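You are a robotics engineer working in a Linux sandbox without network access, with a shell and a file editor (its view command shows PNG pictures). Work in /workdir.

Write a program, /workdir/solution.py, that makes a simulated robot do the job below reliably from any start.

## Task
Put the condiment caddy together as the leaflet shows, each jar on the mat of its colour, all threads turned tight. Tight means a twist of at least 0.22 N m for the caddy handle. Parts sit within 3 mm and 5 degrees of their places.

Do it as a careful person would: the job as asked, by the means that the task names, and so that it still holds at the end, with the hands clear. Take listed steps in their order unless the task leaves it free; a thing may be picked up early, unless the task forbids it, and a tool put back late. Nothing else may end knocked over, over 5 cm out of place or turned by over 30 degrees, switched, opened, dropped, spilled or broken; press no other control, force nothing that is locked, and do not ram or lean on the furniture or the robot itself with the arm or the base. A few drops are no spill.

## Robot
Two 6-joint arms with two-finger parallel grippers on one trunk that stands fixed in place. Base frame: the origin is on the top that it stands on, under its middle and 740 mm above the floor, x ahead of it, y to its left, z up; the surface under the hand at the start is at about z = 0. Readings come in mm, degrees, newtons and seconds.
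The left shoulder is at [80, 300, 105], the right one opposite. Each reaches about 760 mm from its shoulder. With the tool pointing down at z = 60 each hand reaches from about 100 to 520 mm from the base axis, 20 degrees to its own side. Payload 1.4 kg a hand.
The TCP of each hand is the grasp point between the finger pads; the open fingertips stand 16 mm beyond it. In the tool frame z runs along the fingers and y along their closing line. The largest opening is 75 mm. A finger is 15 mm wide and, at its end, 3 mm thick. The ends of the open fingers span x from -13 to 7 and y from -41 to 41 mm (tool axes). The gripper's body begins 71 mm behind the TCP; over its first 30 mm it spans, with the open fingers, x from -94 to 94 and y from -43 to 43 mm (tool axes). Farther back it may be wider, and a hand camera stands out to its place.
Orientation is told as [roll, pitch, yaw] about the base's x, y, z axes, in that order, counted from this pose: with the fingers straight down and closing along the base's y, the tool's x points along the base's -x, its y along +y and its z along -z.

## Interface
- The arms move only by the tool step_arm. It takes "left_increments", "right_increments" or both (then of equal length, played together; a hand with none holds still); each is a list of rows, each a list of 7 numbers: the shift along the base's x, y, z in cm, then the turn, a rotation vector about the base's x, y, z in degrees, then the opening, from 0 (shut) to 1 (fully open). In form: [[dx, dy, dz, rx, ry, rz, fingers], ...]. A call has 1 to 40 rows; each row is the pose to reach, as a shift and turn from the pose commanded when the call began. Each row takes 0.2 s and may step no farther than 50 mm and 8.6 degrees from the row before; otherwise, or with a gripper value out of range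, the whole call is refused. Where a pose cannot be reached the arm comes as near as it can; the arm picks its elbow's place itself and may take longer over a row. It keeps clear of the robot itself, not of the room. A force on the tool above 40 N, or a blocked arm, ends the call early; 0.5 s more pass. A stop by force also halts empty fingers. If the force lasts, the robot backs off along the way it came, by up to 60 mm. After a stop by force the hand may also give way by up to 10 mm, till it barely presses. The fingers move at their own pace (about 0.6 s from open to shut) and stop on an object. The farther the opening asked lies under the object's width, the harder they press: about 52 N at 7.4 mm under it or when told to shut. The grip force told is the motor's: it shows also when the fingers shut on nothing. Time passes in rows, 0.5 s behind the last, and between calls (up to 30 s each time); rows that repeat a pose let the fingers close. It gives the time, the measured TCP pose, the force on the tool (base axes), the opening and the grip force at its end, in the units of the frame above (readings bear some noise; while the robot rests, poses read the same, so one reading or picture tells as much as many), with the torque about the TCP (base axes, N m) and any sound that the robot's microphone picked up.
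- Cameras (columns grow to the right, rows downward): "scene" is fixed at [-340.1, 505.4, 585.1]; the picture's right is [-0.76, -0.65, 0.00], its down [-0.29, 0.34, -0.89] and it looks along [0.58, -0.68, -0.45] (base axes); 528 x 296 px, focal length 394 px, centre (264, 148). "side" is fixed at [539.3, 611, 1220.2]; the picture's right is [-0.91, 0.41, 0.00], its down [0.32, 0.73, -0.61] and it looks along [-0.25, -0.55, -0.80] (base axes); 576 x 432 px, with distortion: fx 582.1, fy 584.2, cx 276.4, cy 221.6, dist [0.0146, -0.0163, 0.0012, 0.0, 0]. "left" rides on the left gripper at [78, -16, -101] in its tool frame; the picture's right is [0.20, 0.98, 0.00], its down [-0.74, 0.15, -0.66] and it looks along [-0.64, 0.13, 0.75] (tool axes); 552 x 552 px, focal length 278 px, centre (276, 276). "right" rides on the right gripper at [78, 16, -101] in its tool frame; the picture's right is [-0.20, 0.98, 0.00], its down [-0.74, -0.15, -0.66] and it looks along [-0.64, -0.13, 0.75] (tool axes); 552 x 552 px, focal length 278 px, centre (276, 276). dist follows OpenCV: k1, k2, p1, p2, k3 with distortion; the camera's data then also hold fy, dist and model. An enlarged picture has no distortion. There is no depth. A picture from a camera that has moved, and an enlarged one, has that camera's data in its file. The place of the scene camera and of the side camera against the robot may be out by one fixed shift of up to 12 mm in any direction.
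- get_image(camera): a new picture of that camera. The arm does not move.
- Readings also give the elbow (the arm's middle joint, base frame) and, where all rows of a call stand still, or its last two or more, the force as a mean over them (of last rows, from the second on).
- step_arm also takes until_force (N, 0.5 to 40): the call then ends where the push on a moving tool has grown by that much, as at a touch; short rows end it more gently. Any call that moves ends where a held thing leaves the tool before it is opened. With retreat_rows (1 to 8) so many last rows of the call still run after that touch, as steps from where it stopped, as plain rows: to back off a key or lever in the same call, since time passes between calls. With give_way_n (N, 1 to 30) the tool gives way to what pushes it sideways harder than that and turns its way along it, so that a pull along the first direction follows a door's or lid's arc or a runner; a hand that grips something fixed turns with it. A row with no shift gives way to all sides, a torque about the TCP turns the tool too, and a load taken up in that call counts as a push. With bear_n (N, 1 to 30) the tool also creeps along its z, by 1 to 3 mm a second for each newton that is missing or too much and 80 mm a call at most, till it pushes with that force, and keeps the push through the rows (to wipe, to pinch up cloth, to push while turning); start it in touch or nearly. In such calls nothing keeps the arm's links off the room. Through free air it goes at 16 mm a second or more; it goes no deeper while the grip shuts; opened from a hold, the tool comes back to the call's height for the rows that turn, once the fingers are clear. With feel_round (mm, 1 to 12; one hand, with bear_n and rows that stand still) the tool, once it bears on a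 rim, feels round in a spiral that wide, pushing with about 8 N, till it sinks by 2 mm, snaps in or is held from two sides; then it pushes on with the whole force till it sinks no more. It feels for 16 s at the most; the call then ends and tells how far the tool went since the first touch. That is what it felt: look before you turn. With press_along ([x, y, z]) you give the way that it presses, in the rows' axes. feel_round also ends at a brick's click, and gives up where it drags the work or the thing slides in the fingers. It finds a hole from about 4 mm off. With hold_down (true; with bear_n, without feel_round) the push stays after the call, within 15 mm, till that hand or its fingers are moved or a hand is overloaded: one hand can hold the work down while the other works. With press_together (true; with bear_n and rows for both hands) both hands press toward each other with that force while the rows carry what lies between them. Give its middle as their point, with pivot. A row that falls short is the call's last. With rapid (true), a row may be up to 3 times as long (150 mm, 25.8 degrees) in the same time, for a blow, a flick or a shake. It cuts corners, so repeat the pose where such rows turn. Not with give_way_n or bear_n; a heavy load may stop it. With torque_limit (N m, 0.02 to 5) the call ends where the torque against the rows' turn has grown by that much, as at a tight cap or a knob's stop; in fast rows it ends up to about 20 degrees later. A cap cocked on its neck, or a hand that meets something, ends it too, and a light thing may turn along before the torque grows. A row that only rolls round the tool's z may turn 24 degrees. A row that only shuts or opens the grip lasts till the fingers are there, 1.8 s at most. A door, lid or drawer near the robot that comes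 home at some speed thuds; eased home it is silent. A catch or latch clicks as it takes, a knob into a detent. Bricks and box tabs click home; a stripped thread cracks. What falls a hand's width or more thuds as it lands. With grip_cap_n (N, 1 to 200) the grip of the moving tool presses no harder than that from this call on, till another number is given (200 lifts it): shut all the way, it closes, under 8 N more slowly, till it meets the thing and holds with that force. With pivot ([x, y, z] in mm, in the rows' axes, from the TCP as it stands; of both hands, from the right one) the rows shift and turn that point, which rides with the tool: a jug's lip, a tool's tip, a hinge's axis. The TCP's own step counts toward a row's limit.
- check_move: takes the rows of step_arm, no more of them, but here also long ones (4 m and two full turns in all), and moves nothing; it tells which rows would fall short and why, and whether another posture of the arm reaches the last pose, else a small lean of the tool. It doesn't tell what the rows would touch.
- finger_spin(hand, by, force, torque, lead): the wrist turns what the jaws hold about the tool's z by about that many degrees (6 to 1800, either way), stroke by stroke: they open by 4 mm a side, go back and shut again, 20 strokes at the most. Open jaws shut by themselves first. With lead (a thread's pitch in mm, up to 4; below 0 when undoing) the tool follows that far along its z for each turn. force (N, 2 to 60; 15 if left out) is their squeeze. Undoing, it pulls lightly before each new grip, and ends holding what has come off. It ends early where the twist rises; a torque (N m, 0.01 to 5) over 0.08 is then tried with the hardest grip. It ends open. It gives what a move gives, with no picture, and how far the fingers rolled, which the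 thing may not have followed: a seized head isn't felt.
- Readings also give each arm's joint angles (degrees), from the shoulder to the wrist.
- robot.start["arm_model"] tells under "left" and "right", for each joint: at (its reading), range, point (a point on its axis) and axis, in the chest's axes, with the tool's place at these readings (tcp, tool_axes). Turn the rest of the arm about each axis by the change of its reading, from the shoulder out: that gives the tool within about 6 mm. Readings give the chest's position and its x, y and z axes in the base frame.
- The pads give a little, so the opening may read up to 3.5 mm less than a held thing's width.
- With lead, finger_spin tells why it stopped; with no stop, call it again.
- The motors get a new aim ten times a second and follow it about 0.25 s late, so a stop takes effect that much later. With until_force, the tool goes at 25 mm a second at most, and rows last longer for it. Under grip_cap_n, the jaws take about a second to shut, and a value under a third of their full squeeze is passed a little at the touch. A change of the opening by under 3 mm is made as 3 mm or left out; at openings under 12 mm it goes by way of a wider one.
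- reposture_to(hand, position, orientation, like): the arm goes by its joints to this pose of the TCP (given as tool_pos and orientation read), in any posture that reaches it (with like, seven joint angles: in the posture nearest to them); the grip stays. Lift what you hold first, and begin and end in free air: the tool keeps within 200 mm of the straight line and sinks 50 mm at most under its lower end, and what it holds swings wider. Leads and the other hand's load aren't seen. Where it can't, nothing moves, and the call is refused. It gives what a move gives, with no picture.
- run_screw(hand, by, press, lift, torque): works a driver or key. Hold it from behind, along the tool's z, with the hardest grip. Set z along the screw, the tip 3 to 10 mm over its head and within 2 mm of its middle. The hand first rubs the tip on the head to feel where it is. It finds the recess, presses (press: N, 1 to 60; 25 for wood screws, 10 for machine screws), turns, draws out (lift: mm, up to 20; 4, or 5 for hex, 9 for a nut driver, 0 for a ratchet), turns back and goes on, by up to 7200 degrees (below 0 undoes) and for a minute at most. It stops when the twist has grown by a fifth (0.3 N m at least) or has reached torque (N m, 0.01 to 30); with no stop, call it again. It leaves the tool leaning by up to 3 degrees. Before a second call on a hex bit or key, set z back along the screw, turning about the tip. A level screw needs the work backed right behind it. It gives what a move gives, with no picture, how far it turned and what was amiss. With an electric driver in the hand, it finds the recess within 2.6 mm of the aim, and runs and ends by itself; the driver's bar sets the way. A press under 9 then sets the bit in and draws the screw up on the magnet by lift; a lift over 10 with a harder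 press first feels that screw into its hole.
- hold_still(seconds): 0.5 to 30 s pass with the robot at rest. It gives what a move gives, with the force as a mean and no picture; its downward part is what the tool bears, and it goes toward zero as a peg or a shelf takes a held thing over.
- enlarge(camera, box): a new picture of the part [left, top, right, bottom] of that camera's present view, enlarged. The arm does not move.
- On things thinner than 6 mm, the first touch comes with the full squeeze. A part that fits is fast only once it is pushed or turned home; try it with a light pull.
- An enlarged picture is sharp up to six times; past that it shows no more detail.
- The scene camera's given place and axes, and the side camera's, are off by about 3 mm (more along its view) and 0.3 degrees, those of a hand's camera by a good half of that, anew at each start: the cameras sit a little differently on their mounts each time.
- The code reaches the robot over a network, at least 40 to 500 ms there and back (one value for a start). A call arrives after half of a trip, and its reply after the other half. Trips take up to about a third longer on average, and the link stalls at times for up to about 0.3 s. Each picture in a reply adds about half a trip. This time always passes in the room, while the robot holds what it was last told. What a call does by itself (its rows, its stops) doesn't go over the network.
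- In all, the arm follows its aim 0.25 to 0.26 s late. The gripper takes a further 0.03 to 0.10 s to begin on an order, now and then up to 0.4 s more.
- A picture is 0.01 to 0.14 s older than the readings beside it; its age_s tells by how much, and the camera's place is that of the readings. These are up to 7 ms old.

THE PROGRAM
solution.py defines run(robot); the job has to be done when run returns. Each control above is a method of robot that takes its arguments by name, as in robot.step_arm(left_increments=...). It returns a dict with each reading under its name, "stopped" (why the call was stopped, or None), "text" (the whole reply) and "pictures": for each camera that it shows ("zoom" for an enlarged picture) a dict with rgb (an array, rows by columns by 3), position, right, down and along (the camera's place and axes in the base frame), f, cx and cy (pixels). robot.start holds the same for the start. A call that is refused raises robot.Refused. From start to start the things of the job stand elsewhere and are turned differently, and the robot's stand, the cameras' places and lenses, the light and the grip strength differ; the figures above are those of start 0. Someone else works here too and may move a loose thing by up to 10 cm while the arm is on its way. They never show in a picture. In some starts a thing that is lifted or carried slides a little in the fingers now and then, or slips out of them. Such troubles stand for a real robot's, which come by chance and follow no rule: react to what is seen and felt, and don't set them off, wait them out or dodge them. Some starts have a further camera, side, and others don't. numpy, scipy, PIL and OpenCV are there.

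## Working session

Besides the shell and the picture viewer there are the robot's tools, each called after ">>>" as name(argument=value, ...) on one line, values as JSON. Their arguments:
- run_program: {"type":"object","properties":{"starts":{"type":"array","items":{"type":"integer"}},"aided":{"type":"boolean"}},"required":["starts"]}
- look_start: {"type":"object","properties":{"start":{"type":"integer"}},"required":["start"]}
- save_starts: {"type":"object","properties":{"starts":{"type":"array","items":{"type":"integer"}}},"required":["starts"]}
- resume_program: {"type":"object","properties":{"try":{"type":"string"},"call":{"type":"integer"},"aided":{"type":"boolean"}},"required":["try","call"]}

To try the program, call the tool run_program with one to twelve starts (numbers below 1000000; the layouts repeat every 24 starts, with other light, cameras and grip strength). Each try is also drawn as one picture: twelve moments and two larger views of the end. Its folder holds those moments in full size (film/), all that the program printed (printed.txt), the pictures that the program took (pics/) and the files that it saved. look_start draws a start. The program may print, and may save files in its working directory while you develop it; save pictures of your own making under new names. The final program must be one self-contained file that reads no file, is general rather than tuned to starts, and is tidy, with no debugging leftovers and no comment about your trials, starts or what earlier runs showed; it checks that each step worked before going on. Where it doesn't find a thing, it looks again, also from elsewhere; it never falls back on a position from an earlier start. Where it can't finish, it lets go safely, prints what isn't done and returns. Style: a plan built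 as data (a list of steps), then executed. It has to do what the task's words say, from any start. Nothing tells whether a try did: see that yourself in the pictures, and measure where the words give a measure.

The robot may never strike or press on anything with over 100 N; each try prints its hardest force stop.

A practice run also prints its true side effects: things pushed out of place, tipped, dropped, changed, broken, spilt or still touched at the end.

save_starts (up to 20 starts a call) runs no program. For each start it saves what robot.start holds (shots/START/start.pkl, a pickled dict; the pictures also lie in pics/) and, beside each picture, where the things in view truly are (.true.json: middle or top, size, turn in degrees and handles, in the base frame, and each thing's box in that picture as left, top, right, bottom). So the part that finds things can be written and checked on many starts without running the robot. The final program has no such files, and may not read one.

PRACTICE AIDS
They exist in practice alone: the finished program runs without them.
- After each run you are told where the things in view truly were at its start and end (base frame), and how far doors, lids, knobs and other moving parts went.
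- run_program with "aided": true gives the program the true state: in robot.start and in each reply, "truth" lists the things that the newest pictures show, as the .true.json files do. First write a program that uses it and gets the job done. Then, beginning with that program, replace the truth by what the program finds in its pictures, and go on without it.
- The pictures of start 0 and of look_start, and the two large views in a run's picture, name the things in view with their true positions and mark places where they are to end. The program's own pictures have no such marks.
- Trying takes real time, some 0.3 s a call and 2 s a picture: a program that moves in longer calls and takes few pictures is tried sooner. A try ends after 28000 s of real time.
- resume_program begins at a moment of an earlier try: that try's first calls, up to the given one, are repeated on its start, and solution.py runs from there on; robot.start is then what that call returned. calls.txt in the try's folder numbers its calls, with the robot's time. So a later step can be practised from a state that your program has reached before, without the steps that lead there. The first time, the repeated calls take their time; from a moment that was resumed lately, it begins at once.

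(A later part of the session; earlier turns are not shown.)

```bash
cd /workdir && cat src/h_job.py
```

```text
# ---------------------------------------------------------------- the work

ANY_TILT = (0, 10, 20, 30, 40, 50)
EASY, DETOUR, HOPELESS = 7.0, 3.0, 15.0
PRESS, TOO_DEEP = 3.0, 9.0
TRIES = 20
TIGHTENING, THREAD = 0.55, 4.5
WOBBLES = [(0, 0, 0), (-2.5, 0, 1.5), (2.5, 0, -1.5), (-5, 0, 0), (5, 0, 0), (0, 2.5, 0), (0, -2.5, 0)]


@dataclass
class Step:
    """Put a part on its seat on the base.  Going in, it passes rims at these heights above the seat."""
    text: str
    kind: Kind
    seat: np.ndarray
    rims: tuple
    tilts: tuple = ANY_TILT
    then: object = None


class Crank:
    """A hand's strokes round the upright axis of a seat.  Angles count from where the hand was at first."""

    def __init__(self, space, seat):
        self.arm = arm = space.arm
        self.origin, self.centre = arm.tool, seat.pose[:3, 3]
        self.opening = arm.width + SPARE_OPENING + 5
        self.low, self.high = free_arc(space, self.origin, self.centre, self.opening)

    @property
    def angle(self):
        return wrapped(heading(self.arm.tool[:3, 1]) - heading(self.origin[:3, 1]))

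    def tool_at(self, angle, height):
        return swung(raised(self.origin, height - self.origin[2, 3]), self.centre, angle)

    def swing(self, angle, height=None, **options):
        height = self.arm.tool[2, 3] if height is None else height
        poses = [self.tool_at(each, height) for each in np.linspace(self.angle, angle, 9)[1:]]
        return self.arm.sweep(self.arm.through(poses), **options)

    def regrip(self, angle, lower=0.0):
        """Let go, swing to an angle and take hold again."""
        arm, height = self.arm, self.origin[2, 3] - lower
        thing, arm.load = arm.load, None
        arm.grip(self.opening)
        self.swing(angle, height)
        arm.settle(self.tool_at(angle, height), 2.0)
        arm.grip(0)
        arm.load, arm.hold = thing, inverse(arm.tool) @ thing.pose


class Job(Bench):

    def __init__(self, robot):
        super().__init__(robot)
        self.carry = None
        self.placed = {}
        self.tries = collections.Counter()

    def undone(self):
        return [step for step in PLAN if self.placed.get(step.text) not in self.caddy]

    # ------------------------------------------------------------ choosing

    def easiest(self, things, seat, tilts, bound=math.inf, stand_in=None):
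        """The easiest way to bring one of some things to a seat."""
        best = Carry(math.inf)
        for thing, arm in itertools.product(things, self.arms):
            space = Space(arm, self.others(stand_in or thing), self.other(arm), parked(self.other(arm)))
            carry = best_carry(space, thing, seat, tilts, min(bound, best.cost))
            best = carry if carry.cost < best.cost else best
        return best

    def clearings(self, thing, radius, near):
        """Free places on the table, the handiest first."""
        obstacles = Obstacles(self.others(thing) + BODY)
        rated, chosen = [], []
        for place in [tuple(near), *itertools.product(range(150, 421, 30), range(-360, 361, 30))]:
            room = obstacles.distance(np.array([(*place, 5.0), (*place, 60)]), radius + 90) - radius
            if room > 20:
                rated.append((math.dist(place, near) + 6000 / room, place))
        for _, place in sorted(rated):
            if len(chosen) < 8 and all(math.dist(place, each) > 80 for each in chosen):
                chosen.append(place)
        return chosen

    def spots(self, thing, near):
        """Free seats where a thing can stand for a while."""
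        if thing.kind is not SPOON:
            return [Seat(None, shift(x, y, 0)) for x, y in self.clearings(thing, 135 if thing.kind is PLATE else 25, near)]
        others = self.others(thing)
        seats = [Seat(rack, hole, (RACK_TOP - hole[2, 3],)) for rack in others if rack.kind is RACK for hole in RACK_HOLES]
        return [seat for seat in seats if all(apart(seat.pose, other.pose) > 15 for other in filter(in_hole, others))]

    def rearranging(self, thing):
        """A carry that lays a thing down where there is room to stand it up; a lid so that it tips back on its plug."""
        best = Carry(math.inf)
        slope = 55 if thing.kind is LID else 90
        level = Thing(thing.kind, turn(unit(np.cross(Z, thing.pose[:3, 2])), slope - lean(thing.pose)) @ thing.pose)
        centred = shift(*-level.middle()[:2], -level.underside()) @ level.pose
        for (x, y), yaw in itertools.product(self.clearings(thing, 60, (300, thing.pose[1, 3] / 2))[:3], range(0, 360, 45)):
            seat = Seat(None, standing(x, y, 0, yaw) @ centred, spin=thing.kind.spin)
            carry = self.easiest([thing], seat, ANY_TILT, best.cost)
            best = carry if carry.arm else best
        return best

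    def making_room(self, places, wanted):
        """A carry that takes another part out of the way of some places."""
        def nearness(thing):
            return Obstacles([thing]).distance(np.array(places), 90)

        for thing in sorted((each for each in self.loose() if each.kind not in (wanted, RACK)), key=nearness):
            if nearness(thing) < 90:
                carries = [self.easiest([thing], spot, ANY_TILT) for spot in self.spots(thing, thing.pose[:2, 3])
                           if min(math.dist(spot.pose[:3, 3], place) for place in places) > 150]
                if any(carry.arm for carry in carries):
                    return min(carries, key=lambda carry: carry.cost)
        return Carry(math.inf)

    def choose(self, step, seat):
        """The next carry for a step: to the seat itself, or to a spot from where that is easier."""
        things = [thing for thing in self.loose() if thing.kind is step.kind]
        if not things:
            raise Trouble(f"no {step.kind.name} is seen")
        onto_base = inverse(seat.support.pose)
        things = [thing for thing in things if np.abs(carried(onto_base, thing.middle())[:2]).max() < 100] or things
        best = self.easiest([thing for thing in things if thing.upright() or step.tilts is ANY_TILT], seat, step.tilts)
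        bound = best.cost - DETOUR
        for thing in things if best.cost > EASY else []:
            for spot in self.spots(thing, (thing.pose[:2, 3] + seat.pose[:2, 3]) / 2):
                carry = self.easiest([thing], spot, ANY_TILT, bound)
                if carry.arm:
                    onward = self.easiest([Thing(step.kind, carry.seat.pose)], seat, step.tilts, bound - carry.cost, thing)
                    if onward.arm:
                        best, bound = carry, carry.cost + onward.cost
        for thing in things:
            if best.cost > HOPELESS and not thing.upright():
                best = min(best, self.rearranging(thing), key=lambda carry: carry.cost)
        best = best if best.arm else self.making_room([thing.middle() for thing in things] + [seat.pose[:3, 3]], step.kind)
        if not best.arm:
            raise Trouble(f"no hand can bring a {step.kind.name} to its place")
        return best

    # ------------------------------------------------------------ handling

    def take(self, carry):
        arm, thing = carry.arm, carry.thing
        thing.pose = carry.take

        def grasp(height=0.0):
            return raised(thing.pose @ inverse(carry.hold), height)

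        self.park(self.other(arm))
        arm.opening = carry.width + SPARE_OPENING
        self.go(arm, arm.solve_leaning(grasp(TAKE_RISE + 30)))
        self.locate(arm.look(), thing)
        arm.glide([grasp(TAKE_RISE + 15), grasp(TAKE_RISE)])
        if arm.lower(grasp()) > SHORT + 1:
            raise Trouble(f"the fingers do not get round the {thing.kind.name}")
        with contextlib.suppress(Trouble):
            self.locate(arm.look(), thing, 4)
        arm.settle(grasp(), 1.5)
        arm.grip(0)
        if thing.kind is SPOON and carry.width == SPOON.width and abs(arm.width - BOWL_DEPTH) < 2:
            self.note_flat_bowl(carry)
        elif not -5 < arm.width - carry.width < 5:
            arm.grip(carry.width + SPARE_OPENING)
            raise Trouble(f"the grip on the {thing.kind.name} failed")
        arm.load, arm.hold = thing, inverse(arm.tool) @ thing.pose
        arm.hold[1, 3] -= carried(arm.hold, inverse(arm.hold)[2, 3] * Z)[1]

    def note_flat_bowl(self, carry):
        """A spoon's bowl has turned flat between the pads: see which way, and turn its seat to match."""
        views, spoon = [carry.arm.look()], carry.thing
        quarter = max((turn(Z, 90), turn(Z, -90)),
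                      key=lambda T: fit(views, Thing(SPOON, spoon.pose @ T), self.others(spoon), SWUNG).quality)
        spoon.pose, carry.seat.local = spoon.pose @ quarter, carry.seat.local @ quarter

    def lift(self, arm):
        width = arm.width
        arm.slide(raised(arm.tool, TAKE_RISE), 8)
        self.refresh_hold(arm.look(), not arm.load.upright())
        if arm.width < width - 5:
            raise Trouble(f"the {arm.load.kind.name} has slid out of its grip")

    def aim(self, arm, seat, jolted=False):
        view = arm.look()
        self.refresh_hold(view, jolted)
        if seat.support:
            self.follow(view, seat.support)

    def put(self, arm, seat):
        """Bring the thing in the hand down on a seat.  Where it lands on a rim, try again a little to the side."""
        thing, rim, wobble = arm.load, seat.rims[0], WOBBLES[0]

        def goal(height):
            tool = raised(seat.pose @ inverse(arm.hold), height)
            aside = turn(Z, heading(tool[:3, 1]) - 90)[:3, :2] @ wobble[:2]
            return stepped(tool, np.r_[aside, 0, 0, wobble[2]])

        self.go(arm, arm.solve_leaning(goal(rim + 24)))
        self.aim(arm, seat)
        for wobble in WOBBLES:
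            arm.slide(goal(rim + 8), 6)
            arm.settle(goal(rim + 8), 2.5)
            self.aim(arm, seat, any(wobble) and thing.kind is not SPOON)
            arm.slide(goal(rim + 3), 6)
            arm.settle(goal(rim + 3), 1.0)
            stages = [each - 6 for each in seat.rims if 12 < each <= rim] + [0]
            if all(-TOO_DEEP < arm.lower(goal(stage), PRESS) < SHORT for stage in stages) or not seat.support:
                return
            height = thing.pose[2, 3] - seat.pose[2, 3]
            rim = min((each for each in seat.rims if each > height - 8), default=seat.rims[0])
        raise Trouble(f"the {thing.kind.name} does not go in")

    def let_go(self, arm, thing, seat):
        arm.load = None
        thing.pose = seat.pose @ turn(Z, heading((inverse(seat.pose) @ thing.pose)[:, 0]))
        arm.grip(arm.width + 1 + SPARE_OPENING)
        arm.rise(60)

    def check(self, arm, thing, seat):
        """See that a thing has stayed where it was put."""
        view = arm.look()
        if seat.support and thing.kind is not PLATE:
            self.follow(view, seat.support)
        self.refresh(view, thing, 4)
        if seat.support and not seat.bears(thing):
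            raise Trouble(f"the {thing.kind.name} is off its seat")

    def empty(self, arm):
        """Get clear of whatever the hand has met, and set down what it still holds: upright, or else as it hangs."""
        thing = arm.load
        if thing and arm.width > EMPTY and thing.underside() < ROD_TOP and arm.held_down():
            arm.load = None
            arm.grip(arm.width + 1 + SPARE_OPENING)
        arm.rise(40)
        if arm.load and arm.width < EMPTY:
            self.things.remove(thing)
            arm.load = None
        if not arm.load:
            return
        space, here = self.space(arm), thing.pose[:2, 3]
        seats = self.spots(thing, here) + [Seat(None, shift(*(place - here), -thing.underside()) @ thing.pose)
                                           for place in self.clearings(thing, 60, here)]
        for seat in seats:
            cost, seat = best_seating(space, arm.hold, arm.width + 1, seat)
            if cost < math.inf:
                self.put(arm, seat)
                return self.let_go(arm, thing, seat)
        raise Trouble(f"there is no room to set the {thing.kind.name} down")

    # ------------------------------------------------------------ turning a part on its seat

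    def twist(self, arm, seat):
        """Turn a spoon until it faces the same way as the base; its bowl can be gripped anew every quarter turn."""
        spoon, crank = arm.load, Crank(self.space(arm), seat)

        def amiss():
            return wrapped(heading(seat.support.pose[:3, 0]) - heading(spoon.pose[:3, 0]))

        for _ in range(5):
            if crank.low <= crank.angle + amiss() <= crank.high or crank.high - crank.low < 90:
                break
            way = math.copysign(1, amiss())
            crank.swing(crank.high if way > 0 else crank.low)
            crank.regrip(crank.angle - 90 * way)
        for _ in range(2):
            if abs(amiss()) > 1.5:
                crank.swing(np.clip(crank.angle + amiss(), crank.low, crank.high))

    def screw(self, arm, seat):
        """Start the handle's thread, try it with a pull, and turn it until two strokes in a row end at the torque."""
        crank = Crank(self.space(arm), seat)
        if crank.high - crank.low < 40:
            raise Trouble("the hand has no room to turn the handle")
        for _ in range(3):
            arm.slide(crank.tool_at(crank.angle, crank.origin[2, 3] - 5), 3)
            crank.swing(crank.low)
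            if arm.held_down():
                break
            crank.swing(crank.high)
        else:
            raise Trouble("the handle's thread does not catch")
        stops = 0
        for _ in range(7 * 360 // (crank.high - crank.low)):
            crank.regrip(crank.high, 3)
            if arm.width < HANDLE.width - 6:
                raise Trouble("the grip on the handle failed")
            stops = stops + 1 if crank.swing(crank.low, torque_limit=TIGHTENING) else 0
            if stops == 2:
                seat.local = raised(seat.local, -THREAD)
                return
        raise Trouble("the handle does not get tight")

    # ------------------------------------------------------------ one step of the plan

    def attempt(self, step, seat):
        """Carry a part to its seat or nearer to it."""
        self.carry = None
        self.carry = carry = self.choose(step, seat)
        arm, thing, reached = carry.arm, carry.thing, carry.seat
        home = reached.support is seat.support
        self.take(carry)
        if not reached.bears(thing):
            self.lift(arm)
            self.put(arm, reached)
        if home and step.then:
            step.then(self, arm, reached)
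        self.let_go(arm, thing, reached)
        self.check(arm, thing, reached)
        if home:
            self.caddy.append(thing)
            self.placed[step.text] = thing

    def recover(self, step, seat):
        """After a failed attempt: mark the poses that were tried, empty the hand and find out how things stand."""
        carry, doubted = self.carry, [thing for thing in self.loose() if thing.kind is step.kind]
        if carry:
            carry.arm.failures += [pose @ inverse(carry.hold) for pose in (carry.take, carry.seat.pose)]
            self.empty(carry.arm)
            doubted = [carry.thing]
        self.search(doubted, Thing(step.kind, seat.pose))

    def do(self, step):
        """Work at a step until it is done, or until an earlier one is seen to have come undone."""
        seat = Seat(self.caddy[0], step.seat, step.rims, ROUND if step.then else step.kind.spin, bool(step.then))
        for arm in self.arms:
            arm.failures = []
        action, count = self.attempt, len(self.caddy)
        while len(self.caddy) == count:
            self.tries[step.text] += 1
            if self.tries[step.text] > TRIES:
                raise Trouble(f"{step.text} has been tried too often")
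            try:
                action(step, seat)
                action = self.attempt
            except Trouble as trouble:
                print(f"{step.text}: {trouble}; looking again")
                action = self.recover

    def withdraw(self):
        """Set down whatever is still held, and bring both hands clear."""
        for arm in self.arms:
            for _ in range(3):
                with contextlib.suppress(Trouble):
                    if arm.load:
                        self.empty(arm)
                    self.park(arm)


PLAN = [
    *[Step(f"pillar {n}", PILLAR, shift(x, y, BASE_TOP - 9), (9,)) for n, (x, y) in enumerate(SIDE_SOCKETS, 1)],
    Step("ring plate", PLATE, shift(0, 0, PLATE_SEAT), (ROD_TOP - PLATE_SEAT, 9)),
    *[Step(f"{name} jar", JARS[name], shift(x, y, BASE_TOP), (33,)) for name, ((x, y), _) in MATS.items()],
    *[Step(f"lid on the {name} jar", LID, shift(x, y, BASE_TOP + 63.5), (6.5,)) for name, ((x, y), _) in MATS.items()],
    *[Step(f"spoon {n}", SPOON, shift(x, y, BASE_TOP - 10), (43, 10), then=Job.twist)
      for n, (x, y) in enumerate(CORNER_SOCKETS, 1)],
    Step("handle", HANDLE, shift(0, 0, ROD_TOP - 8.5), (8.5,), (30,), Job.screw),
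]


def run(robot):
    job = Job(robot)
    try:
        job.get_bearings()
        while job.undone():
            job.do(job.undone()[0])
        print("The caddy is put together.")
    except Trouble as trouble:
        print(f"Giving up: {trouble}.  Not done: " + ", ".join(step.text for step in job.undone()))
    job.withdraw()
```

```bash
cd /workdir && cat src/f_planning.py
```

```text
# ---------------------------------------------------------------- keeping clear

FAR = 30.0
TIGHT = 1.0
ABOVE_PARTS = 85.0
LINK = 35.0
KEEP_OUT = 72.0


@functools.lru_cache(None)
def skin(solid):
    """Points spread over a piece's surface."""
    spacing = 5 if solid.radius < 30 else 10
    points = [solid.corners]
    for a, b, c in solid.corners[ConvexHull(solid.corners).simplices]:
        count = int(max(np.linalg.norm([b - a, c - a, c - b], axis=1)) / spacing * 1.5) + 1
        shares = np.array([(i, j) for i in range(count + 1) for j in range(count + 1 - i)]) / count
        points.append(a + shares @ [b - a, c - a])
    points = np.concatenate(points)
    return points[np.unique((points / spacing).round(), axis=0, return_index=True)[1]]


@functools.lru_cache(None)
def skin_of(solids):
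    return np.concatenate([skin(solid) for solid in solids if not solid.flat])


def links(arm, q):
    """The shoulder, the elbow and the two wrist joints."""
    angles = np.radians([90, q[1], q[1] + q[2] - ELBOW_ZERO, q[1] + q[2] + q[3]])
    steps = np.c_[np.sin(angles), 0 * angles, np.cos(angles)] * [[SHOULDER_OUT], [UPPER_ARM], [FOREARM], [WRIST]]
    return carried(shift(arm_root(arm.side)) @ turn(Z, q[0]), np.cumsum(steps, axis=0))


def distance_to_line(points, start, end):
    share = np.clip((points - start) @ (end - start) / np.sum(np.square(end - start)), 0, 1)
    return np.linalg.norm(points - start - np.outer(share, end - start), axis=1).min()


class Obstacles:

    def __init__(self, things, pieces=()):
        pieces = [*pieces, *(piece for thing in things for piece in thing.pieces() if not piece[1].flat)]
        self.pieces = [(inverse(pose), solid) for pose, solid in pieces]
        self.middles = np.array([carried(pose, solid.middle) for pose, solid in pieces])
        self.radii = np.array([solid.radius for _, solid in pieces])

    def distance(self, points, limit=FAR):
        """How near the points come to any of them; the limit at most."""
        middle = (points.min(0) + points.max(0)) / 2
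        reach = np.linalg.norm(points - middle, axis=1).max()
        for k in np.flatnonzero(np.linalg.norm(self.middles - middle, axis=1) < self.radii + reach + limit):
            into, solid = self.pieces[k]
            local = carried(into, points)
            near = np.all(np.abs(local - solid.middle) < solid.half + max(limit, 0), axis=1)
            if near.any():
                limit = min(limit, solid.distance(local[near]).min())
        return limit


class Space:
    """The room that an arm has among some things, with the other arm in a posture."""

    def __init__(self, arm, things, other, posture):
        joints = links(other, posture)
        pieces = [(np.eye(4), capsule(a, b, 48)) for a, b in zip(joints, joints[1:])]
        pieces += [(other.tool_at(posture), solid) for solid in hand_solids(FULL_OPENING, other.side)]
        self.arm = arm
        self.for_hand = Obstacles(things + BODY, pieces)
        self.for_links = Obstacles([thing for thing in things + BODY if thing is not FEET[arm.side]], pieces)

    def clearance(self, q, opening, load=None, hold=None):
        """The narrowest gap that the arm leaves in a posture, and the height of its lowest point."""
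        tool = self.arm.tool_at(q)
        solids = hand_solids(round(opening), self.arm.side)
        fingers, body = carried(tool, skin_of(solids[:-3])), carried(tool, skin_of(solids[-3:]))
        joints = links(self.arm, q)
        bones = np.concatenate([np.linspace(a, b, 8)[2:] for a, b in zip(joints, joints[1:])])
        gap = min(self.for_hand.distance(fingers), self.for_hand.distance(body, FAR + 3) - 3,
                  self.for_links.distance(bones, FAR + LINK) - LINK, distance_to_line(body, *joints[:2]) - LINK - 5)
        lowest = min(fingers[:, 2].min(), body[:, 2].min() - 3)
        if load:
            points = carried(tool @ hold, skin_of(tuple(load.solids)))
            gap, lowest = min(gap, self.for_hand.distance(points)), min(lowest, points[:, 2].min())
        return gap, lowest

    def trespass(self, q, opening):
        """How far the hand comes into the zones round the arms' mounting plates, where the robot may hold it back."""
        hand = carried(self.arm.tool_at(q), skin_of(hand_solids(round(opening), self.arm.side)))
        middles = [arm_root(side) * (1, 1, 0) for side in SIDES.values()]
        return max(KEEP_OUT - min(distance_to_line(hand, middle - 75 * Y, middle + 75 * Y) for middle in middles), 0)


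# ---------------------------------------------------------------- ways through the air

def polar(arm, T):
    """A tool pose as its bearing and distance from the arm's foot, its height, its yaw from that bearing, tilt and roll."""
    offset = T[:3, 3] - arm_root(arm.side)
    yaw, roll = heading(T[:3, 1]) - 90, heading((math.hypot(*T[:2, 1]), T[2, 1]))
    ahead, _, up = T[:3, 2] @ (turn(Z, yaw) @ turn(X, roll))[:3, :3]
    return np.array([heading(offset), math.hypot(*offset[:2]), T[2, 3], wrapped(yaw - heading(offset)),
                     heading((-up, ahead)), roll])


def from_polar(arm, bearing, distance, height, yaw, tilt, roll=0.0):
    x, y, _ = arm_root(arm.side) + distance * turn(Z, bearing)[:3, 0]
    return standing(x, y, height, bearing + yaw) @ turn(X, roll) @ turn(Y, -tilt) @ FINGERS_DOWN


def ways(arm, goal, drawn_in, most_lean):
    """Lists of postures that lead to a goal posture: up, across (drawn in to a distance, if given) and down again."""
    @functools.lru_cache(None)
    def posture(*place):
        return arm.solve_leaning(from_polar(arm, *place), most_lean)

    def lifted(place, height):
        while height > place[2] and posture(*place[:2], height, *place[3:]) is None:
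            height -= 10
        return *place[:2], max(height, place[2]), *place[3:]

    ends = [tuple(polar(arm, T)) for T in (arm.tool, arm.tool_at(goal))]
    tried = set()
    for height in (0, 130, 170, 210, 250, 290):
        vias = [lifted((end[0], drawn_in, 0, 0, end[4], 0), max(height, 130)) for end in ends] if drawn_in else []
        corners = (ends[0], lifted(ends[0], height), *vias, lifted(ends[1], height), ends[1])
        if corners not in tried:
            tried.add(corners)
            places = [place for a, b in zip(corners, corners[1:])
                      for place in np.linspace(a, b, math.ceil(np.abs(np.subtract(b, a) / [5, 25, 20, 10, 10, 10]).max()) + 1)[1:]]
            postures = [posture(*place) for place in places[:-1]]
            if all(q is not None for q in postures):
                yield postures + [goal]


def route(space, goal):
    """The way to a posture that is shortest for the room that it leaves."""
    arm = space.arm
    load = arm.load and arm.load.kind
    gap_at = functools.partial(space.clearance, opening=max(arm.opening, arm.width), load=load, hold=arm.hold)
    at_ends = min(gap_at(arm.q)[0], gap_at(goal)[0])
    best, best_cost, best_gap = None, math.inf, -math.inf
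    families = [ways(arm, goal, drawn_in, 10 if load in JARS.values() else 30) for drawn_in in (None, 330, 240, 170, 120)]
    for family in [*families, [list(np.linspace(arm.q, goal, 25)[1:])]]:
        if best_gap > min(15.0, at_ends - 1):
            break
        for postures in family:
            cost, narrowest = 0.0, FAR
            for before, q in zip([arm.q] + postures, postures):
                gap, lowest = gap_at(q)
                move = step_between(forward(arm.side, before), forward(arm.side, q))
                exposed = np.linalg.norm(move[:2]) + np.linalg.norm(move[3:]) * 2
                risk = 150 / max(gap, 1) - 150 / FAR + 0.06 * max(ABOVE_PARTS - lowest, 0)
                cost += abs(move[2]) * (0.6 + 0.1 * risk) + exposed * (1 + risk)
                narrowest = min(narrowest, gap)
                if gap < min(4.0, at_ends - 0.5) or lowest < TIGHT or np.abs(q - before).max() > 45 or cost > best_cost:
                    break
            else:
                best, best_cost, best_gap = postures, cost, narrowest
    if best is None:
        raise Trouble(f"the {arm.name} arm finds no clear way")
    return best


# ---------------------------------------------------------------- choosing a grasp

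SPARE_OPENING = 13.0
TAKE_RISE = 28.0
CRAMPED = 12.0


@dataclass
class Seat:
    """A place for a thing, given on a support (None: on the table).  Going in, it passes rims at these heights."""
    support: Thing
    local: np.ndarray
    rims: tuple = (0,)
    spin: int = ROUND
    cranked: bool = False

    @property
    def pose(self):
        return self.support.pose @ self.local if self.support else self.local

    def bears(self, thing):
        x, y, z = (inverse(self.pose) @ thing.pose)[:3, 3]
        return self.support is not None and math.hypot(x, y) < 4 and -7 < z < 3 and lean(thing.pose) < 6

    def turned(self):
        return [replace(self, local=self.local @ T) for T in turned(360, self.spin)]


@dataclass
class Carry:
    """An arm's way to bring a thing, which lies at `take`, to a seat.  `hold` is its pose in the tool's frame."""
    cost: float
    arm: Arm = None
    thing: Thing = None
    hold: np.ndarray = None
    width: float = None
    take: np.ndarray = None
    seat: Seat = None


def gripping(height, yaw, tilt):
    """How the tool grips an upright thing at the origin, with its fingertips down at a height."""
    tool = tool_pose(height * Z, yaw, tilt) @ shift(0, 0, -8)
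    return raised(tool, height - carried(tool, [(7, 0, 16), (-5, 0, 16)])[:, 2].min())


def grasps(thing, tilts, anyhow):
    """The ways to hold a thing so as to stand it up, or anyhow; each with the width that is gripped and the poses
    that the thing can be said to have."""
    kind, pose = thing.kind, thing.pose
    if thing.upright():
        for tilt, yaw in itertools.product(tilts, kind.faces):
            yield inverse(gripping(kind.grip, yaw, tilt)), kind.width, [pose @ T for T in turned(360, kind.spin)]
        return
    floor = thing.underside() + 1.5 if thing.underside() > 10 else 0.0
    ends = [pose] + [pose @ shift(0, 0, PILLAR_LENGTH) @ turn(X, 180)] * (kind is PILLAR)
    for end, tilt in itertools.product(ends, range(-10, 41, 10)) if anyhow and kind is PILLAR else []:
        yield inverse(shift(thing.middle()) @ gripping(-6, heading(end[:3, 2]) + 90, tilt)) @ pose, PILLAR_LENGTH, [pose]
    rolls = (0,) if kind is SPOON and not anyhow else (0, 12, -12, 22, -22)
    for pose, (height, width), roll in itertools.product(ends, kind.waists if anyhow else kind.waists[:1], rolls):
        point = carried(pose, height * Z)
        dip = ((width + SPARE_OPENING) / 2 + 3) * math.sin(math.radians(abs(roll)))
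        depth = min(point[2] - floor - 2 - dip, 13)
        for tilt, yaw in itertools.product(range(-35, 56, 5), (0, 180)) if depth > 2.5 else []:
            tool = shift(point) @ gripping(-depth, heading(pose[:3, 2]) + yaw, tilt)
            tool = shift(point) @ turn(pose[:3, 2], roll) @ shift(-point) @ tool
            yield inverse(tool) @ pose, width, [pose]


def awkwardness(space, tool, rise):
    """The cost of coming down on a tool pose from `rise` higher, obstacles aside, and the postures that it takes."""
    arm = space.arm
    postures = []
    for solve, height in ((arm.solve, 0), (arm.solve, rise), (arm.solve_leaning, rise + 30)):
        postures.append(solve(raised(tool, height)))
        if postures[-1] is None:
            return math.inf, []
    yaw, tilt, roll = np.abs(polar(arm, tool)[3:])
    margin = min(map(slack, postures[:2]))
    failed = sum(np.linalg.norm(step_between(tool, each)) < 25 for each in arm.failures)
    stretch = max(60 - postures[0][2], 0) / 8
    return yaw / 60 + (tilt / 25) ** 2 + roll / 12 + stretch + max(5 - margin, 0) + 3 * failed, postures


def best_stance(space, tools, opening, rise, bound=math.inf):
    """The cost and the number of the easiest of some tool poses; the cost is infinite if none stays under a bound."""
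    best = (math.inf, 0)
    for (cost, postures), number in sorted(zip((awkwardness(space, tool, rise) for tool in tools), itertools.count()),
                                           key=lambda entry: entry[0][0]):
        if cost >= bound:
            break
        gaps, heights = zip(*(space.clearance(q, opening) for q in postures))
        if min(gaps + heights) >= TIGHT:
            cost += 20 / min(gaps) - 20 / FAR + space.trespass(postures[0], opening) / 2
            if cost < bound:
                bound, best = cost, (cost, number)
    return best


def free_arc(space, tool, centre, opening):
    """From which angle to which the tool can swing round an upright axis."""
    def free(angle):
        q = space.arm.solve(swung(tool, centre, angle), 3)
        return q is not None and space.clearance(q, opening)[0] > 3

    return [[0, *itertools.takewhile(free, range(step, 25 * step, step))][-1] for step in (-5, 5)]


def best_seating(space, hold, width, seat, bound=math.inf):
    """The cost of putting a held thing on a seat, and that seat turned the easiest way."""
    seats, opening = seat.turned(), width + SPARE_OPENING
    tools = [each.pose @ inverse(hold) for each in seats]
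    cost, number = best_stance(space, tools, opening, seat.rims[0] + 8, bound)
    if seat.cranked and cost < bound:
        low, high = free_arc(space, tools[number], seat.pose[:3, 3], opening)
        cost += CRAMPED * (high - low < 90 and not low <= wrapped(-number * seat.spin) <= high)
    return cost, seats[number]


def best_carry(space, thing, seat, tilts, bound=math.inf):
    """An arm's easiest way to bring a thing to a seat; its cost is infinite if none stays under a bound."""
    best = Carry(math.inf)
    for hold, width, poses in grasps(thing, tilts, lean(seat.pose) > 45):
        cost, number = best_stance(space, [pose @ inverse(hold) for pose in poses], width + SPARE_OPENING, TAKE_RISE, bound)
        if cost < bound and Obstacles([Thing(thing.kind, hold)]).distance(skin_of(hand_solids(width + 6, 0)), 1) > 0:
            more, turned_seat = best_seating(space, hold, width, seat, bound - cost)
            if cost + more < bound:
                bound = cost + more
                best = Carry(bound, space.arm, thing, hold, width, poses[number], turned_seat)
    return best
```

```bash
cd /workdir && cat src/g_bench.py src/d_arm.py
```

```text
# ---------------------------------------------------------------- knowing where everything is

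SURVEY = [(-65, 1), (-30, 1), (5, 1), (40, 1), (75, 1), (60, -1), (25, -1), (-10, -1), (-45, -1), (-75, -1)]
SURVEY_SHIFTS = (0, -12, 12)
CAMERA, SIGHT = np.array([78, 0, -101]), np.array([-0.35, 0, 0.93])
ALL_ROUND = [(245, 0, 12), (240, 60, 8), (230, 105, 0), (280, 0, 30), (240, -60, 8), (230, -105, 0)]
CLOSE = [(240, 70, 5), (240, 0, 10), (240, -70, 5)]
WIDE = [(330, 95, 5), (330, 0, 0), (330, -95, 5), (330, -95, -20)]
STOCK = {LEAFLET: 1, PLATE: 1, RACK: 1, SPOON: 4, HANDLE: 1, LID: 4, **dict.fromkeys(JARS.values(), 1), PILLAR: 4}
FLOORS = (0, 12, BASE_TOP, 40, PLATE_SEAT + PLATE_TOP)
CLEARER = 0.1
STEADY = np.array([0.1, 0.6, 0.1, 0.7, 0.08, 3])
SLID = np.array([0.1, 0.6, 3, 0.7, 0.08, 3])
SWUNG = np.array([0.8, 0.6, 3, 0.7, 3, 3])


def parked(arm):
    return np.array([85.0 * arm.side, 25, 45, 84, 0, 0])


class Bench:
    """The two arms and the things on the table.  `caddy` lists the base and the parts that are on it."""

    def __init__(self, robot):
        self.arms = [Arm(robot, name) for name in SIDES]
        self.things = []
        self.caddy = []
        self.survey_shifts = itertools.cycle(SURVEY_SHIFTS)

    def other(self, arm):
        return self.arms[1 - self.arms.index(arm)]

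    def others(self, thing):
        return [each for each in self.things if each is not thing]

    def loose(self):
        held = [arm.load for arm in self.arms]
        return [thing for thing in self.things if thing not in self.caddy + held and thing.kind is not LEAFLET]

    def missing(self, kind):
        return STOCK[kind] - sum(thing.kind is kind for thing in self.things)

    def space(self, arm):
        return Space(arm, self.others(arm.load), self.other(arm), self.other(arm).q)

    def go(self, arm, posture):
        if posture is None:
            raise Trouble(f"the {arm.name} arm cannot reach its goal")
        arm.sweep(route(self.space(arm), posture), 30 if arm.load else 45)
        if math.dist(arm.tool[:3, 3], arm.tool_at(posture)[:3, 3]) > 25:
            raise Trouble(f"the {arm.name} arm has been held back")

    def park(self, arm):
        if np.abs(arm.q - parked(arm)).max() > 3:
            self.go(arm, parked(arm))

    # ------------------------------------------------------------ taking pictures

    def survey(self):
        """Pictures of the whole table from high above it, each time from slightly different places."""
        views, shift_by = [], next(self.survey_shifts)
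        for arm in self.arms:
            self.park(self.other(arm))
            arm.opening = 0
            postures = [np.array([swing + shift_by, 5, 75, 84, 25 * way, -100.0 * way]) * [arm.side, 1, 1, 1, arm.side, arm.side]
                        for swing, way in SURVEY]
            self.go(arm, postures[0])
            views.append(arm.look())
            for posture in postures[1:]:
                arm.sweep([posture], 45)
                views.append(arm.look())
        return views

    def glances(self, place, stances, arm=None):
        """Pictures of a place at some ranges, yaws and tilts; more slanted or a little beyond it where need be."""
        arm = arm or self.arms[int(place[1] < 0)]
        self.park(self.other(arm))
        arm.opening = 0
        space, views = self.space(arm), []
        outward = standing(*place, heading(place - arm_root(arm.side)))
        for span, yaw, tilt in stances:
            tool = tool_pose(0 * Z, yaw, tilt) @ shift(-CAMERA - span * SIGHT)
            for beyond, slant in itertools.product((0, 50, 100, 150), range(0, 46, 5)):
                posture = arm.solve(outward @ shift(beyond * X) @ turn(Y, -slant) @ tool, 2)
                if posture is not None and space.clearance(posture, 0)[0] > 20:
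                    self.go(arm, posture)
                    views.append(arm.look())
                    break
        return views

    # ------------------------------------------------------------ finding things

    def get_bearings(self):
        """Find the base and the tall things round it, calibrate both arms on the base from close by, and take stock."""
        def settle_base():
            self.caddy = [Thing(BASE, calibrate(self.arms, records))]
            self.things = list(self.caddy)
            for view in views:
                view.camera = view.camera_with(view.arm.errors)
            return self.caddy[0].pose

        for arm in self.arms:
            arm.opening = 0
            arm.rise(120)
            arm.sweep([parked(arm)])
        views, records = [], []
        for _ in SURVEY_SHIFTS:
            views = self.survey()
            records += [base_record(view, found) for view in views for found in [base_in(view)] if found]
            if len(records) >= 2:
                break
        else:
            raise Trouble("the base is nowhere to be seen")
        base = settle_base()
        self.add_missing(views, [LEAFLET, RACK, SPOON])
        for arm in self.arms[::-1]:
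            close = self.glances(carried(base, BASE_TOP * Z), ALL_ROUND, arm)
            records += [base_record(view, found) for view in close for found in [base_in(view, base)] if found]
            views += close
        settle_base()
        self.take_stock(views)

    def shown(self, views, thing, fixed=False):
        """How well pictures show a thing near its pose, which they correct unless it is fixed; 1 if it is out of sight."""
        others = self.others(thing)
        views = best_views(views, thing, others, 3)
        seen = thing if fixed else Thing(thing.kind, fit(views, thing, others, leeway(thing)).pose)
        quality = max((fit([view], seen, others, np.minimum(leeway(thing), 2), (3, 2)).quality for view in views), default=1)
        if quality > thing.kind.faint:
            self.move(thing, seen.pose)
        return quality

    def guesses(self, views, kind, hints):
        """Where a missing thing may be: on the table or in the rack and, if there are hints, there or on other things."""
        floors, levels, count = FLOORS if hints else [0], list(kind.rests), 4
        if kind in JARS.values():
            floors, levels, count = floors[::2], levels if hints else levels[:1], 12
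        found = [Thing(kind, hint.pose) for hint in hints if hint.kind is kind]
        found += [Thing(kind, rack.pose @ hole) for rack in self.things if rack.kind is RACK and kind is SPOON
                  for hole in RACK_HOLES]
        for floor, level in itertools.product(floors, levels):
            seen = (Thing(kind, pose) for pose in sightings(views, kind, level, self.things, floor))
            free = (thing for thing in seen if plausible(thing, self.things, 13))
            found += itertools.islice(free, count if floor else 6 + self.missing(kind))
        return found

    def add_best(self, ranked):
        """Add the best candidate whose place is free.  Returns it with its mark and its rivals, in a list."""
        ranked[:] = [pair for pair in ranked if not overlapping(pair[1], self.things)]
        self.things += [thing for _, thing in ranked[:1]]
        return [(mark, thing, ranked) for mark, thing in ranked[:1]]

    def add_missing(self, views, kinds, hints=()):
        added = []
        for kind in filter(self.missing, kinds):
            ranked = candidates(views, self.guesses(views, kind, hints), self.things, bool(hints))
            for _ in range(self.missing(kind)):
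                added += self.add_best(ranked)
        return added

    def look_for(self, views, hints):
        """Forget the things that have gone from their places, and add missing ones that show clearly, at once or
        from close by.  Returns the doubtful ones with their marks."""
        gone = [thing for thing in self.loose() if self.shown(views, thing) < POSSIBLE]
        self.things = [thing for thing in self.things if thing not in gone]
        added, doubtful = self.add_missing(views, STOCK, hints), []
        for mark, thing, ranked in added:
            if thing.kind is LEAFLET or not hints and mark > thing.kind.sure:
                continue
            rivals = [thing] + [each for _, each in ranked if each is not thing and overlapping(each, [thing])][:2]
            close = self.glances(thing.middle(), CLOSE)
            self.things.remove(thing)
            mark, found = (candidates(views + close, rivals, self.things, bool(hints)) or [(0, thing)])[0]
            if mark > thing.kind.sure:
                self.things.append(found)
            else:
                doubtful.append((mark, found))
                ranked[:] = [pair for pair in ranked if not overlapping(pair[1], [thing])]
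                added += self.add_best(ranked)
        return doubtful

    def take_stock(self, views, hints=()):
        """Look for what is missing in some pictures, then on the whole table; in the end the likeliest has to do."""
        doubtful = self.look_for(views, hints)
        if any(map(self.missing, STOCK)):
            doubtful += self.look_for(self.survey(), hints)
        for mark, thing in sorted(doubtful, key=lambda pair: -pair[0]):
            if self.missing(thing.kind) and mark > POSSIBLE and not overlapping(thing, self.things):
                self.things.append(thing)

    def find_caddy(self, views):
        """Make sure of the caddy's place, and follow it if it has been pushed away."""
        top = self.guide(self.caddy[0])
        if self.shown(views, top) > top.kind.faint + CLEARER:
            return
        others, yaw = [thing for thing in self.things if thing not in self.caddy], heading(top.pose[:3, 0])
        for pose in itertools.islice(sightings(views, top.kind, min(top.kind.rests), others, top.pose[2, 3]), 3):
            found = fit(views, Thing(top.kind, pose), others, reaches=(8, 5, 3, 2))
            if found.quality > top.kind.faint + CLEARER:
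                yaw += wrapped(heading(found.pose[:3, 0]) - yaw, top.kind.spin)
                return self.move(top, standing(*found.pose[:3, 3], yaw))

    def search(self, doubted, goal):
        """Find some things anew, starting where they were and where they were to go, and see what they have knocked off."""
        hints, places = [*doubted, goal], []
        for hint in hints:
            if all(apart(hint.pose, place) > 120 for place in places):
                places.append(hint.pose)
        views = [view for place in places for view in self.glances(place[:3, 3] * (1, 1, 0) + 25 * Z, WIDE)]
        self.things = [thing for thing in self.things if thing not in doubted]
        self.find_caddy(views)
        self.take_stock(views, hints)
        exposed = (LID, SPOON) if self.guide(self.caddy[0]).kind is PLATE else (PILLAR,)
        knocked = [part for part in self.caddy if part.kind in exposed and self.shown(views, part, True) < part.kind.faint]
        if knocked:
            self.caddy = [part for part in self.caddy if part not in knocked]
            self.things = [thing for thing in self.things if thing not in knocked]
            self.take_stock(views, knocked)

    # ------------------------------------------------------------ keeping track of them

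    def guide(self, support):
        """The part by which a support is best seen: the ring plate, once that covers the base."""
        return next((thing for thing in self.caddy if thing.kind is PLATE and support in self.caddy), support)

    def move(self, thing, pose):
        """Note a new pose of a thing.  The caddy moves as a whole, and the rack with its spoons."""
        group = self.caddy if thing in self.caddy else [thing]
        if thing.kind is RACK:
            group += [spoon for spoon in filter(in_hole, self.loose()) if apart(spoon.pose, thing.pose) < 105]
        change = pose @ inverse(thing.pose)
        for each in group:
            each.pose = change @ each.pose

    def refresh(self, view, thing, span=10):
        """Correct a thing's pose by a picture."""
        spans = dict.fromkeys(("roll", "pitch") if in_hole(thing) else ("x", "y"), range(-span, span + 1))
        result = refit(view, thing, self.others(thing), leeway(thing), shift(thing.pose[:3, 3]), [spans])
        if result.quality < thing.kind.faint:
            raise Trouble(f"the {thing.kind.name} is not where it should be")
        self.move(thing, result.pose)

    def follow(self, view, support):
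        """Correct a support's pose, if a picture shows enough of it."""
        guide = self.guide(support)
        if len(view.outline(guide, self.others(guide)).points) >= 25:
            self.refresh(view, guide)

    def locate(self, view, thing, span=10):
        """Correct a loose thing's pose; first that of the rack, if it stands in it."""
        for rack in self.things:
            if rack.kind is RACK and in_hole(thing) and apart(thing.pose, rack.pose) < 105:
                self.follow(view, rack)
        self.refresh(view, thing, span)

    def refresh_hold(self, view, jolted):
        """See whether the thing in the hand has slid, or swung if it is heavy or has been jolted."""
        arm = view.arm
        if arm.width < EMPTY:
            raise Trouble(f"the {arm.load.kind.name} has slipped out of the hand")
        tool = arm.tool
        frame = standing(*tool[:3, 3], heading(tool[:3, 1]) - 90)
        swings = np.arange(-15, 15.1, 1.5)
        spread, scans = SLID, [dict(z=range(-27, 8))]
        if jolted or arm.load.kind in (PLATE, HANDLE):
            spread, scans = SWUNG, [dict(z=range(-27, 8), pitch=swings)]
        if arm.load.kind is PLATE:
            scans.insert(0, dict(z=range(-12, 4, 3), pitch=swings[7:14], yaw=swings))
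        others = self.others(arm.load)
        steady = fit([view], arm.load, others, STEADY, (3, 2), frame)
        moved = refit(view, arm.load, others, spread, frame, scans)
        result = moved if moved.quality > steady.quality + 0.08 else steady
        if result.quality > POSSIBLE:
            arm.hold, arm.load.pose = inverse(tool) @ result.pose, result.pose


# ---------------------------------------------------------------- one arm with its camera

FRICTION_LAG = np.array([0.2, 0.2, 0.26, 0.26, 0.14, 0.14])
GENTLE, BEARING = 12.0, 5.0
SHORT, STICKING = 3.5, 8.0
EMPTY = 2.5


class Arm:
    """Poses that go in and out are true ones; joints are as the motors read them."""

    def __init__(self, robot, name):
        self.robot, self.name, self.side = robot, name, SIDES[name]
        self.errors = ERROR_MEAN.copy()
        self.drag = np.zeros(6)
        self.load = None
        self.hold = np.eye(4)
        self.failures = []
        self.read(robot.start)
        self.opening = self.width

    def read(self, reply):
        roll, pitch, yaw = reply[self.name + "_orientation"]
        self.reading = (shift(reply[self.name + "_tool_pos"]) @ turn(Z, yaw) @ turn(Y, pitch) @ turn(X, roll)
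                        @ FINGERS_DOWN)
        q = backward(self.side, self.reading)
        self.q = self.q if q is None else q
        self.width = reply[self.name + "_grip_width"]
        self.force = np.array(reply[self.name + "_contact_force"])
        self.torque = np.array(reply[self.name + "_wrist_torque"])
        if self.load:
            self.load.pose = self.tool @ self.hold

    def tool_at(self, q):
        return true_tool(self.side, self.errors, q)

    @property
    def tool(self):
        return self.tool_at(self.q)

    def solve(self, T, margin=1.0):
        """Joints that bring the tool to a pose, or None if they are not within their ranges."""
        q = backward(self.side, inverse(foot_error(self.side, self.errors)) @ T)
        if q is None:
            return None
        q = q - joint_errors(self.errors, q)
        return q if slack(q) > margin else None

    def solve_leaning(self, T, most=30, margin=2.0):
        """Like solve, but the fingers may lean away from the arm's foot, which lets the hand go higher."""
        away = heading(T[:3, 3] - T[:3, :3] @ WRIST_TO_TCP - arm_root(self.side))
        leaning = np.r_[0, 0, 0, -turn(Z, away)[:3, 1]]
        for extra in range(0, most + 1, 2):
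            q = self.solve(stepped(T, extra * leaning), margin)
            if q is not None:
                return q
        return None

    def play(self, joints, openings=None, **options):
        """Run through postures, one a row.  Returns whether a stop that was asked for has ended that early."""
        openings = [self.opening] * len(joints) if openings is None else openings
        origin, drag, aims = self.reading, self.drag, []
        for before, q in zip([self.q, *joints], joints):
            drag = np.clip(drag + 0.7 * (q - before), -FRICTION_LAG, FRICTION_LAG)
            aims.append(q + drag - self.drag)
        self.drag = drag
        for first in range(0, len(joints), 40):
            poses = [forward(self.side, q) for q in aims[first:first + 40]]
            rows = [[*(step_between(origin, T) * [0.1, 0.1, 0.1, 1, 1, 1]).tolist(), float(opening) / FULL_OPENING]
                    for T, opening in zip(poses, openings[first:])]
            try:
                reply = self.robot.step_arm(**{self.name + "_increments": rows}, **options)
            except self.robot.Refused as refusal:
                raise Trouble(f"the {self.name} arm refused a move: {refusal}")
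            self.read(reply)
            self.opening = rows[-1][6] * FULL_OPENING
            if reply["stopped"] and options:
                return True
            if reply["stopped"]:
                raise Trouble(f"the {self.name} arm was stopped: {reply['stopped']}")
            origin = poses[-1]
        return False

    def sweep(self, postures, pace=40.0, **options):
        """Go through postures, easing in and out, at up to pace mm a row."""
        way = np.array([self.q, *postures])
        fine = np.concatenate([way[:1]] + [np.linspace(a, b, 9)[1:] for a, b in zip(way, way[1:])])
        poses = [forward(self.side, q) for q in fine]
        steps = np.array([step_between(A, B) for A, B in zip(poses, poses[1:])])
        rows = np.maximum(np.linalg.norm(steps[:, :3], axis=1) / pace, np.linalg.norm(steps[:, 3:], axis=1) / 7.5)
        rows = np.r_[0, np.cumsum(rows + 1e-6)]
        k = np.arange(1, math.ceil(rows[-1]) + 3)
        marks = np.cumsum(np.minimum(np.minimum(k, k[::-1]), 3))
        marks = marks * rows[-1] / marks[-1]
        return self.play(np.array([np.interp(marks, rows, joint) for joint in fine.T]).T, **options)

    def through(self, poses):
        """The postures for some poses, leaning a little where there is no other way."""
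        postures = [self.solve_leaning(T, 8, 0.3) for T in poses]
        if any(q is None for q in postures):
            raise Trouble(f"the {self.name} arm cannot reach a pose on its way")
        return postures

    def slide(self, goal, pace=12.0, **options):
        return self.sweep(self.through(line(self.tool, goal, 4)), pace, **options)

    def held_down(self):
        """Try the thing in the hand with a light pull."""
        height = self.tool[2, 3]
        self.slide(raised(self.tool, 12), 4)
        return self.tool[2, 3] < height + 3

    def glide(self, poses):
        """Go through those of some poses that can be reached, leaning where need be."""
        postures = [q for q in map(self.solve_leaning, poses) if q is not None]
        if postures:
            self.sweep(postures, 15)

    def rise(self, height):
        self.glide([raised(self.tool, part) for part in np.linspace(0, height, 5)[1:]])

    def lower(self, goal, press=0.0):
        """Go down to a pose, and aim `press` below it.  Returns how far short of the pose the tool stays."""
        for _ in range(2):
            touched = self.slide(raised(goal, -press), 5, until_force=GENTLE)
            short = self.tool[2, 3] - goal[2, 3]
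            if touched or self.force[2] > BEARING or not SHORT < short < STICKING:
                break
        return short

    def settle(self, goal, within=0.7):
        """Correct what the joints' friction leaves over."""
        for _ in range(4):
            if np.linalg.norm(step_between(self.tool, goal)[:3] * [1, 1, 0.4]) < within:
                return
            self.play(self.through([goal]) * 2)

    def grip(self, opening):
        self.play([self.q] * 2, [min(opening, FULL_OPENING)] * 2)
        self.drag = self.drag / 2

    def look(self):
        return View(self, self.robot.get_image(camera=self.name)["pictures"][self.name])
```

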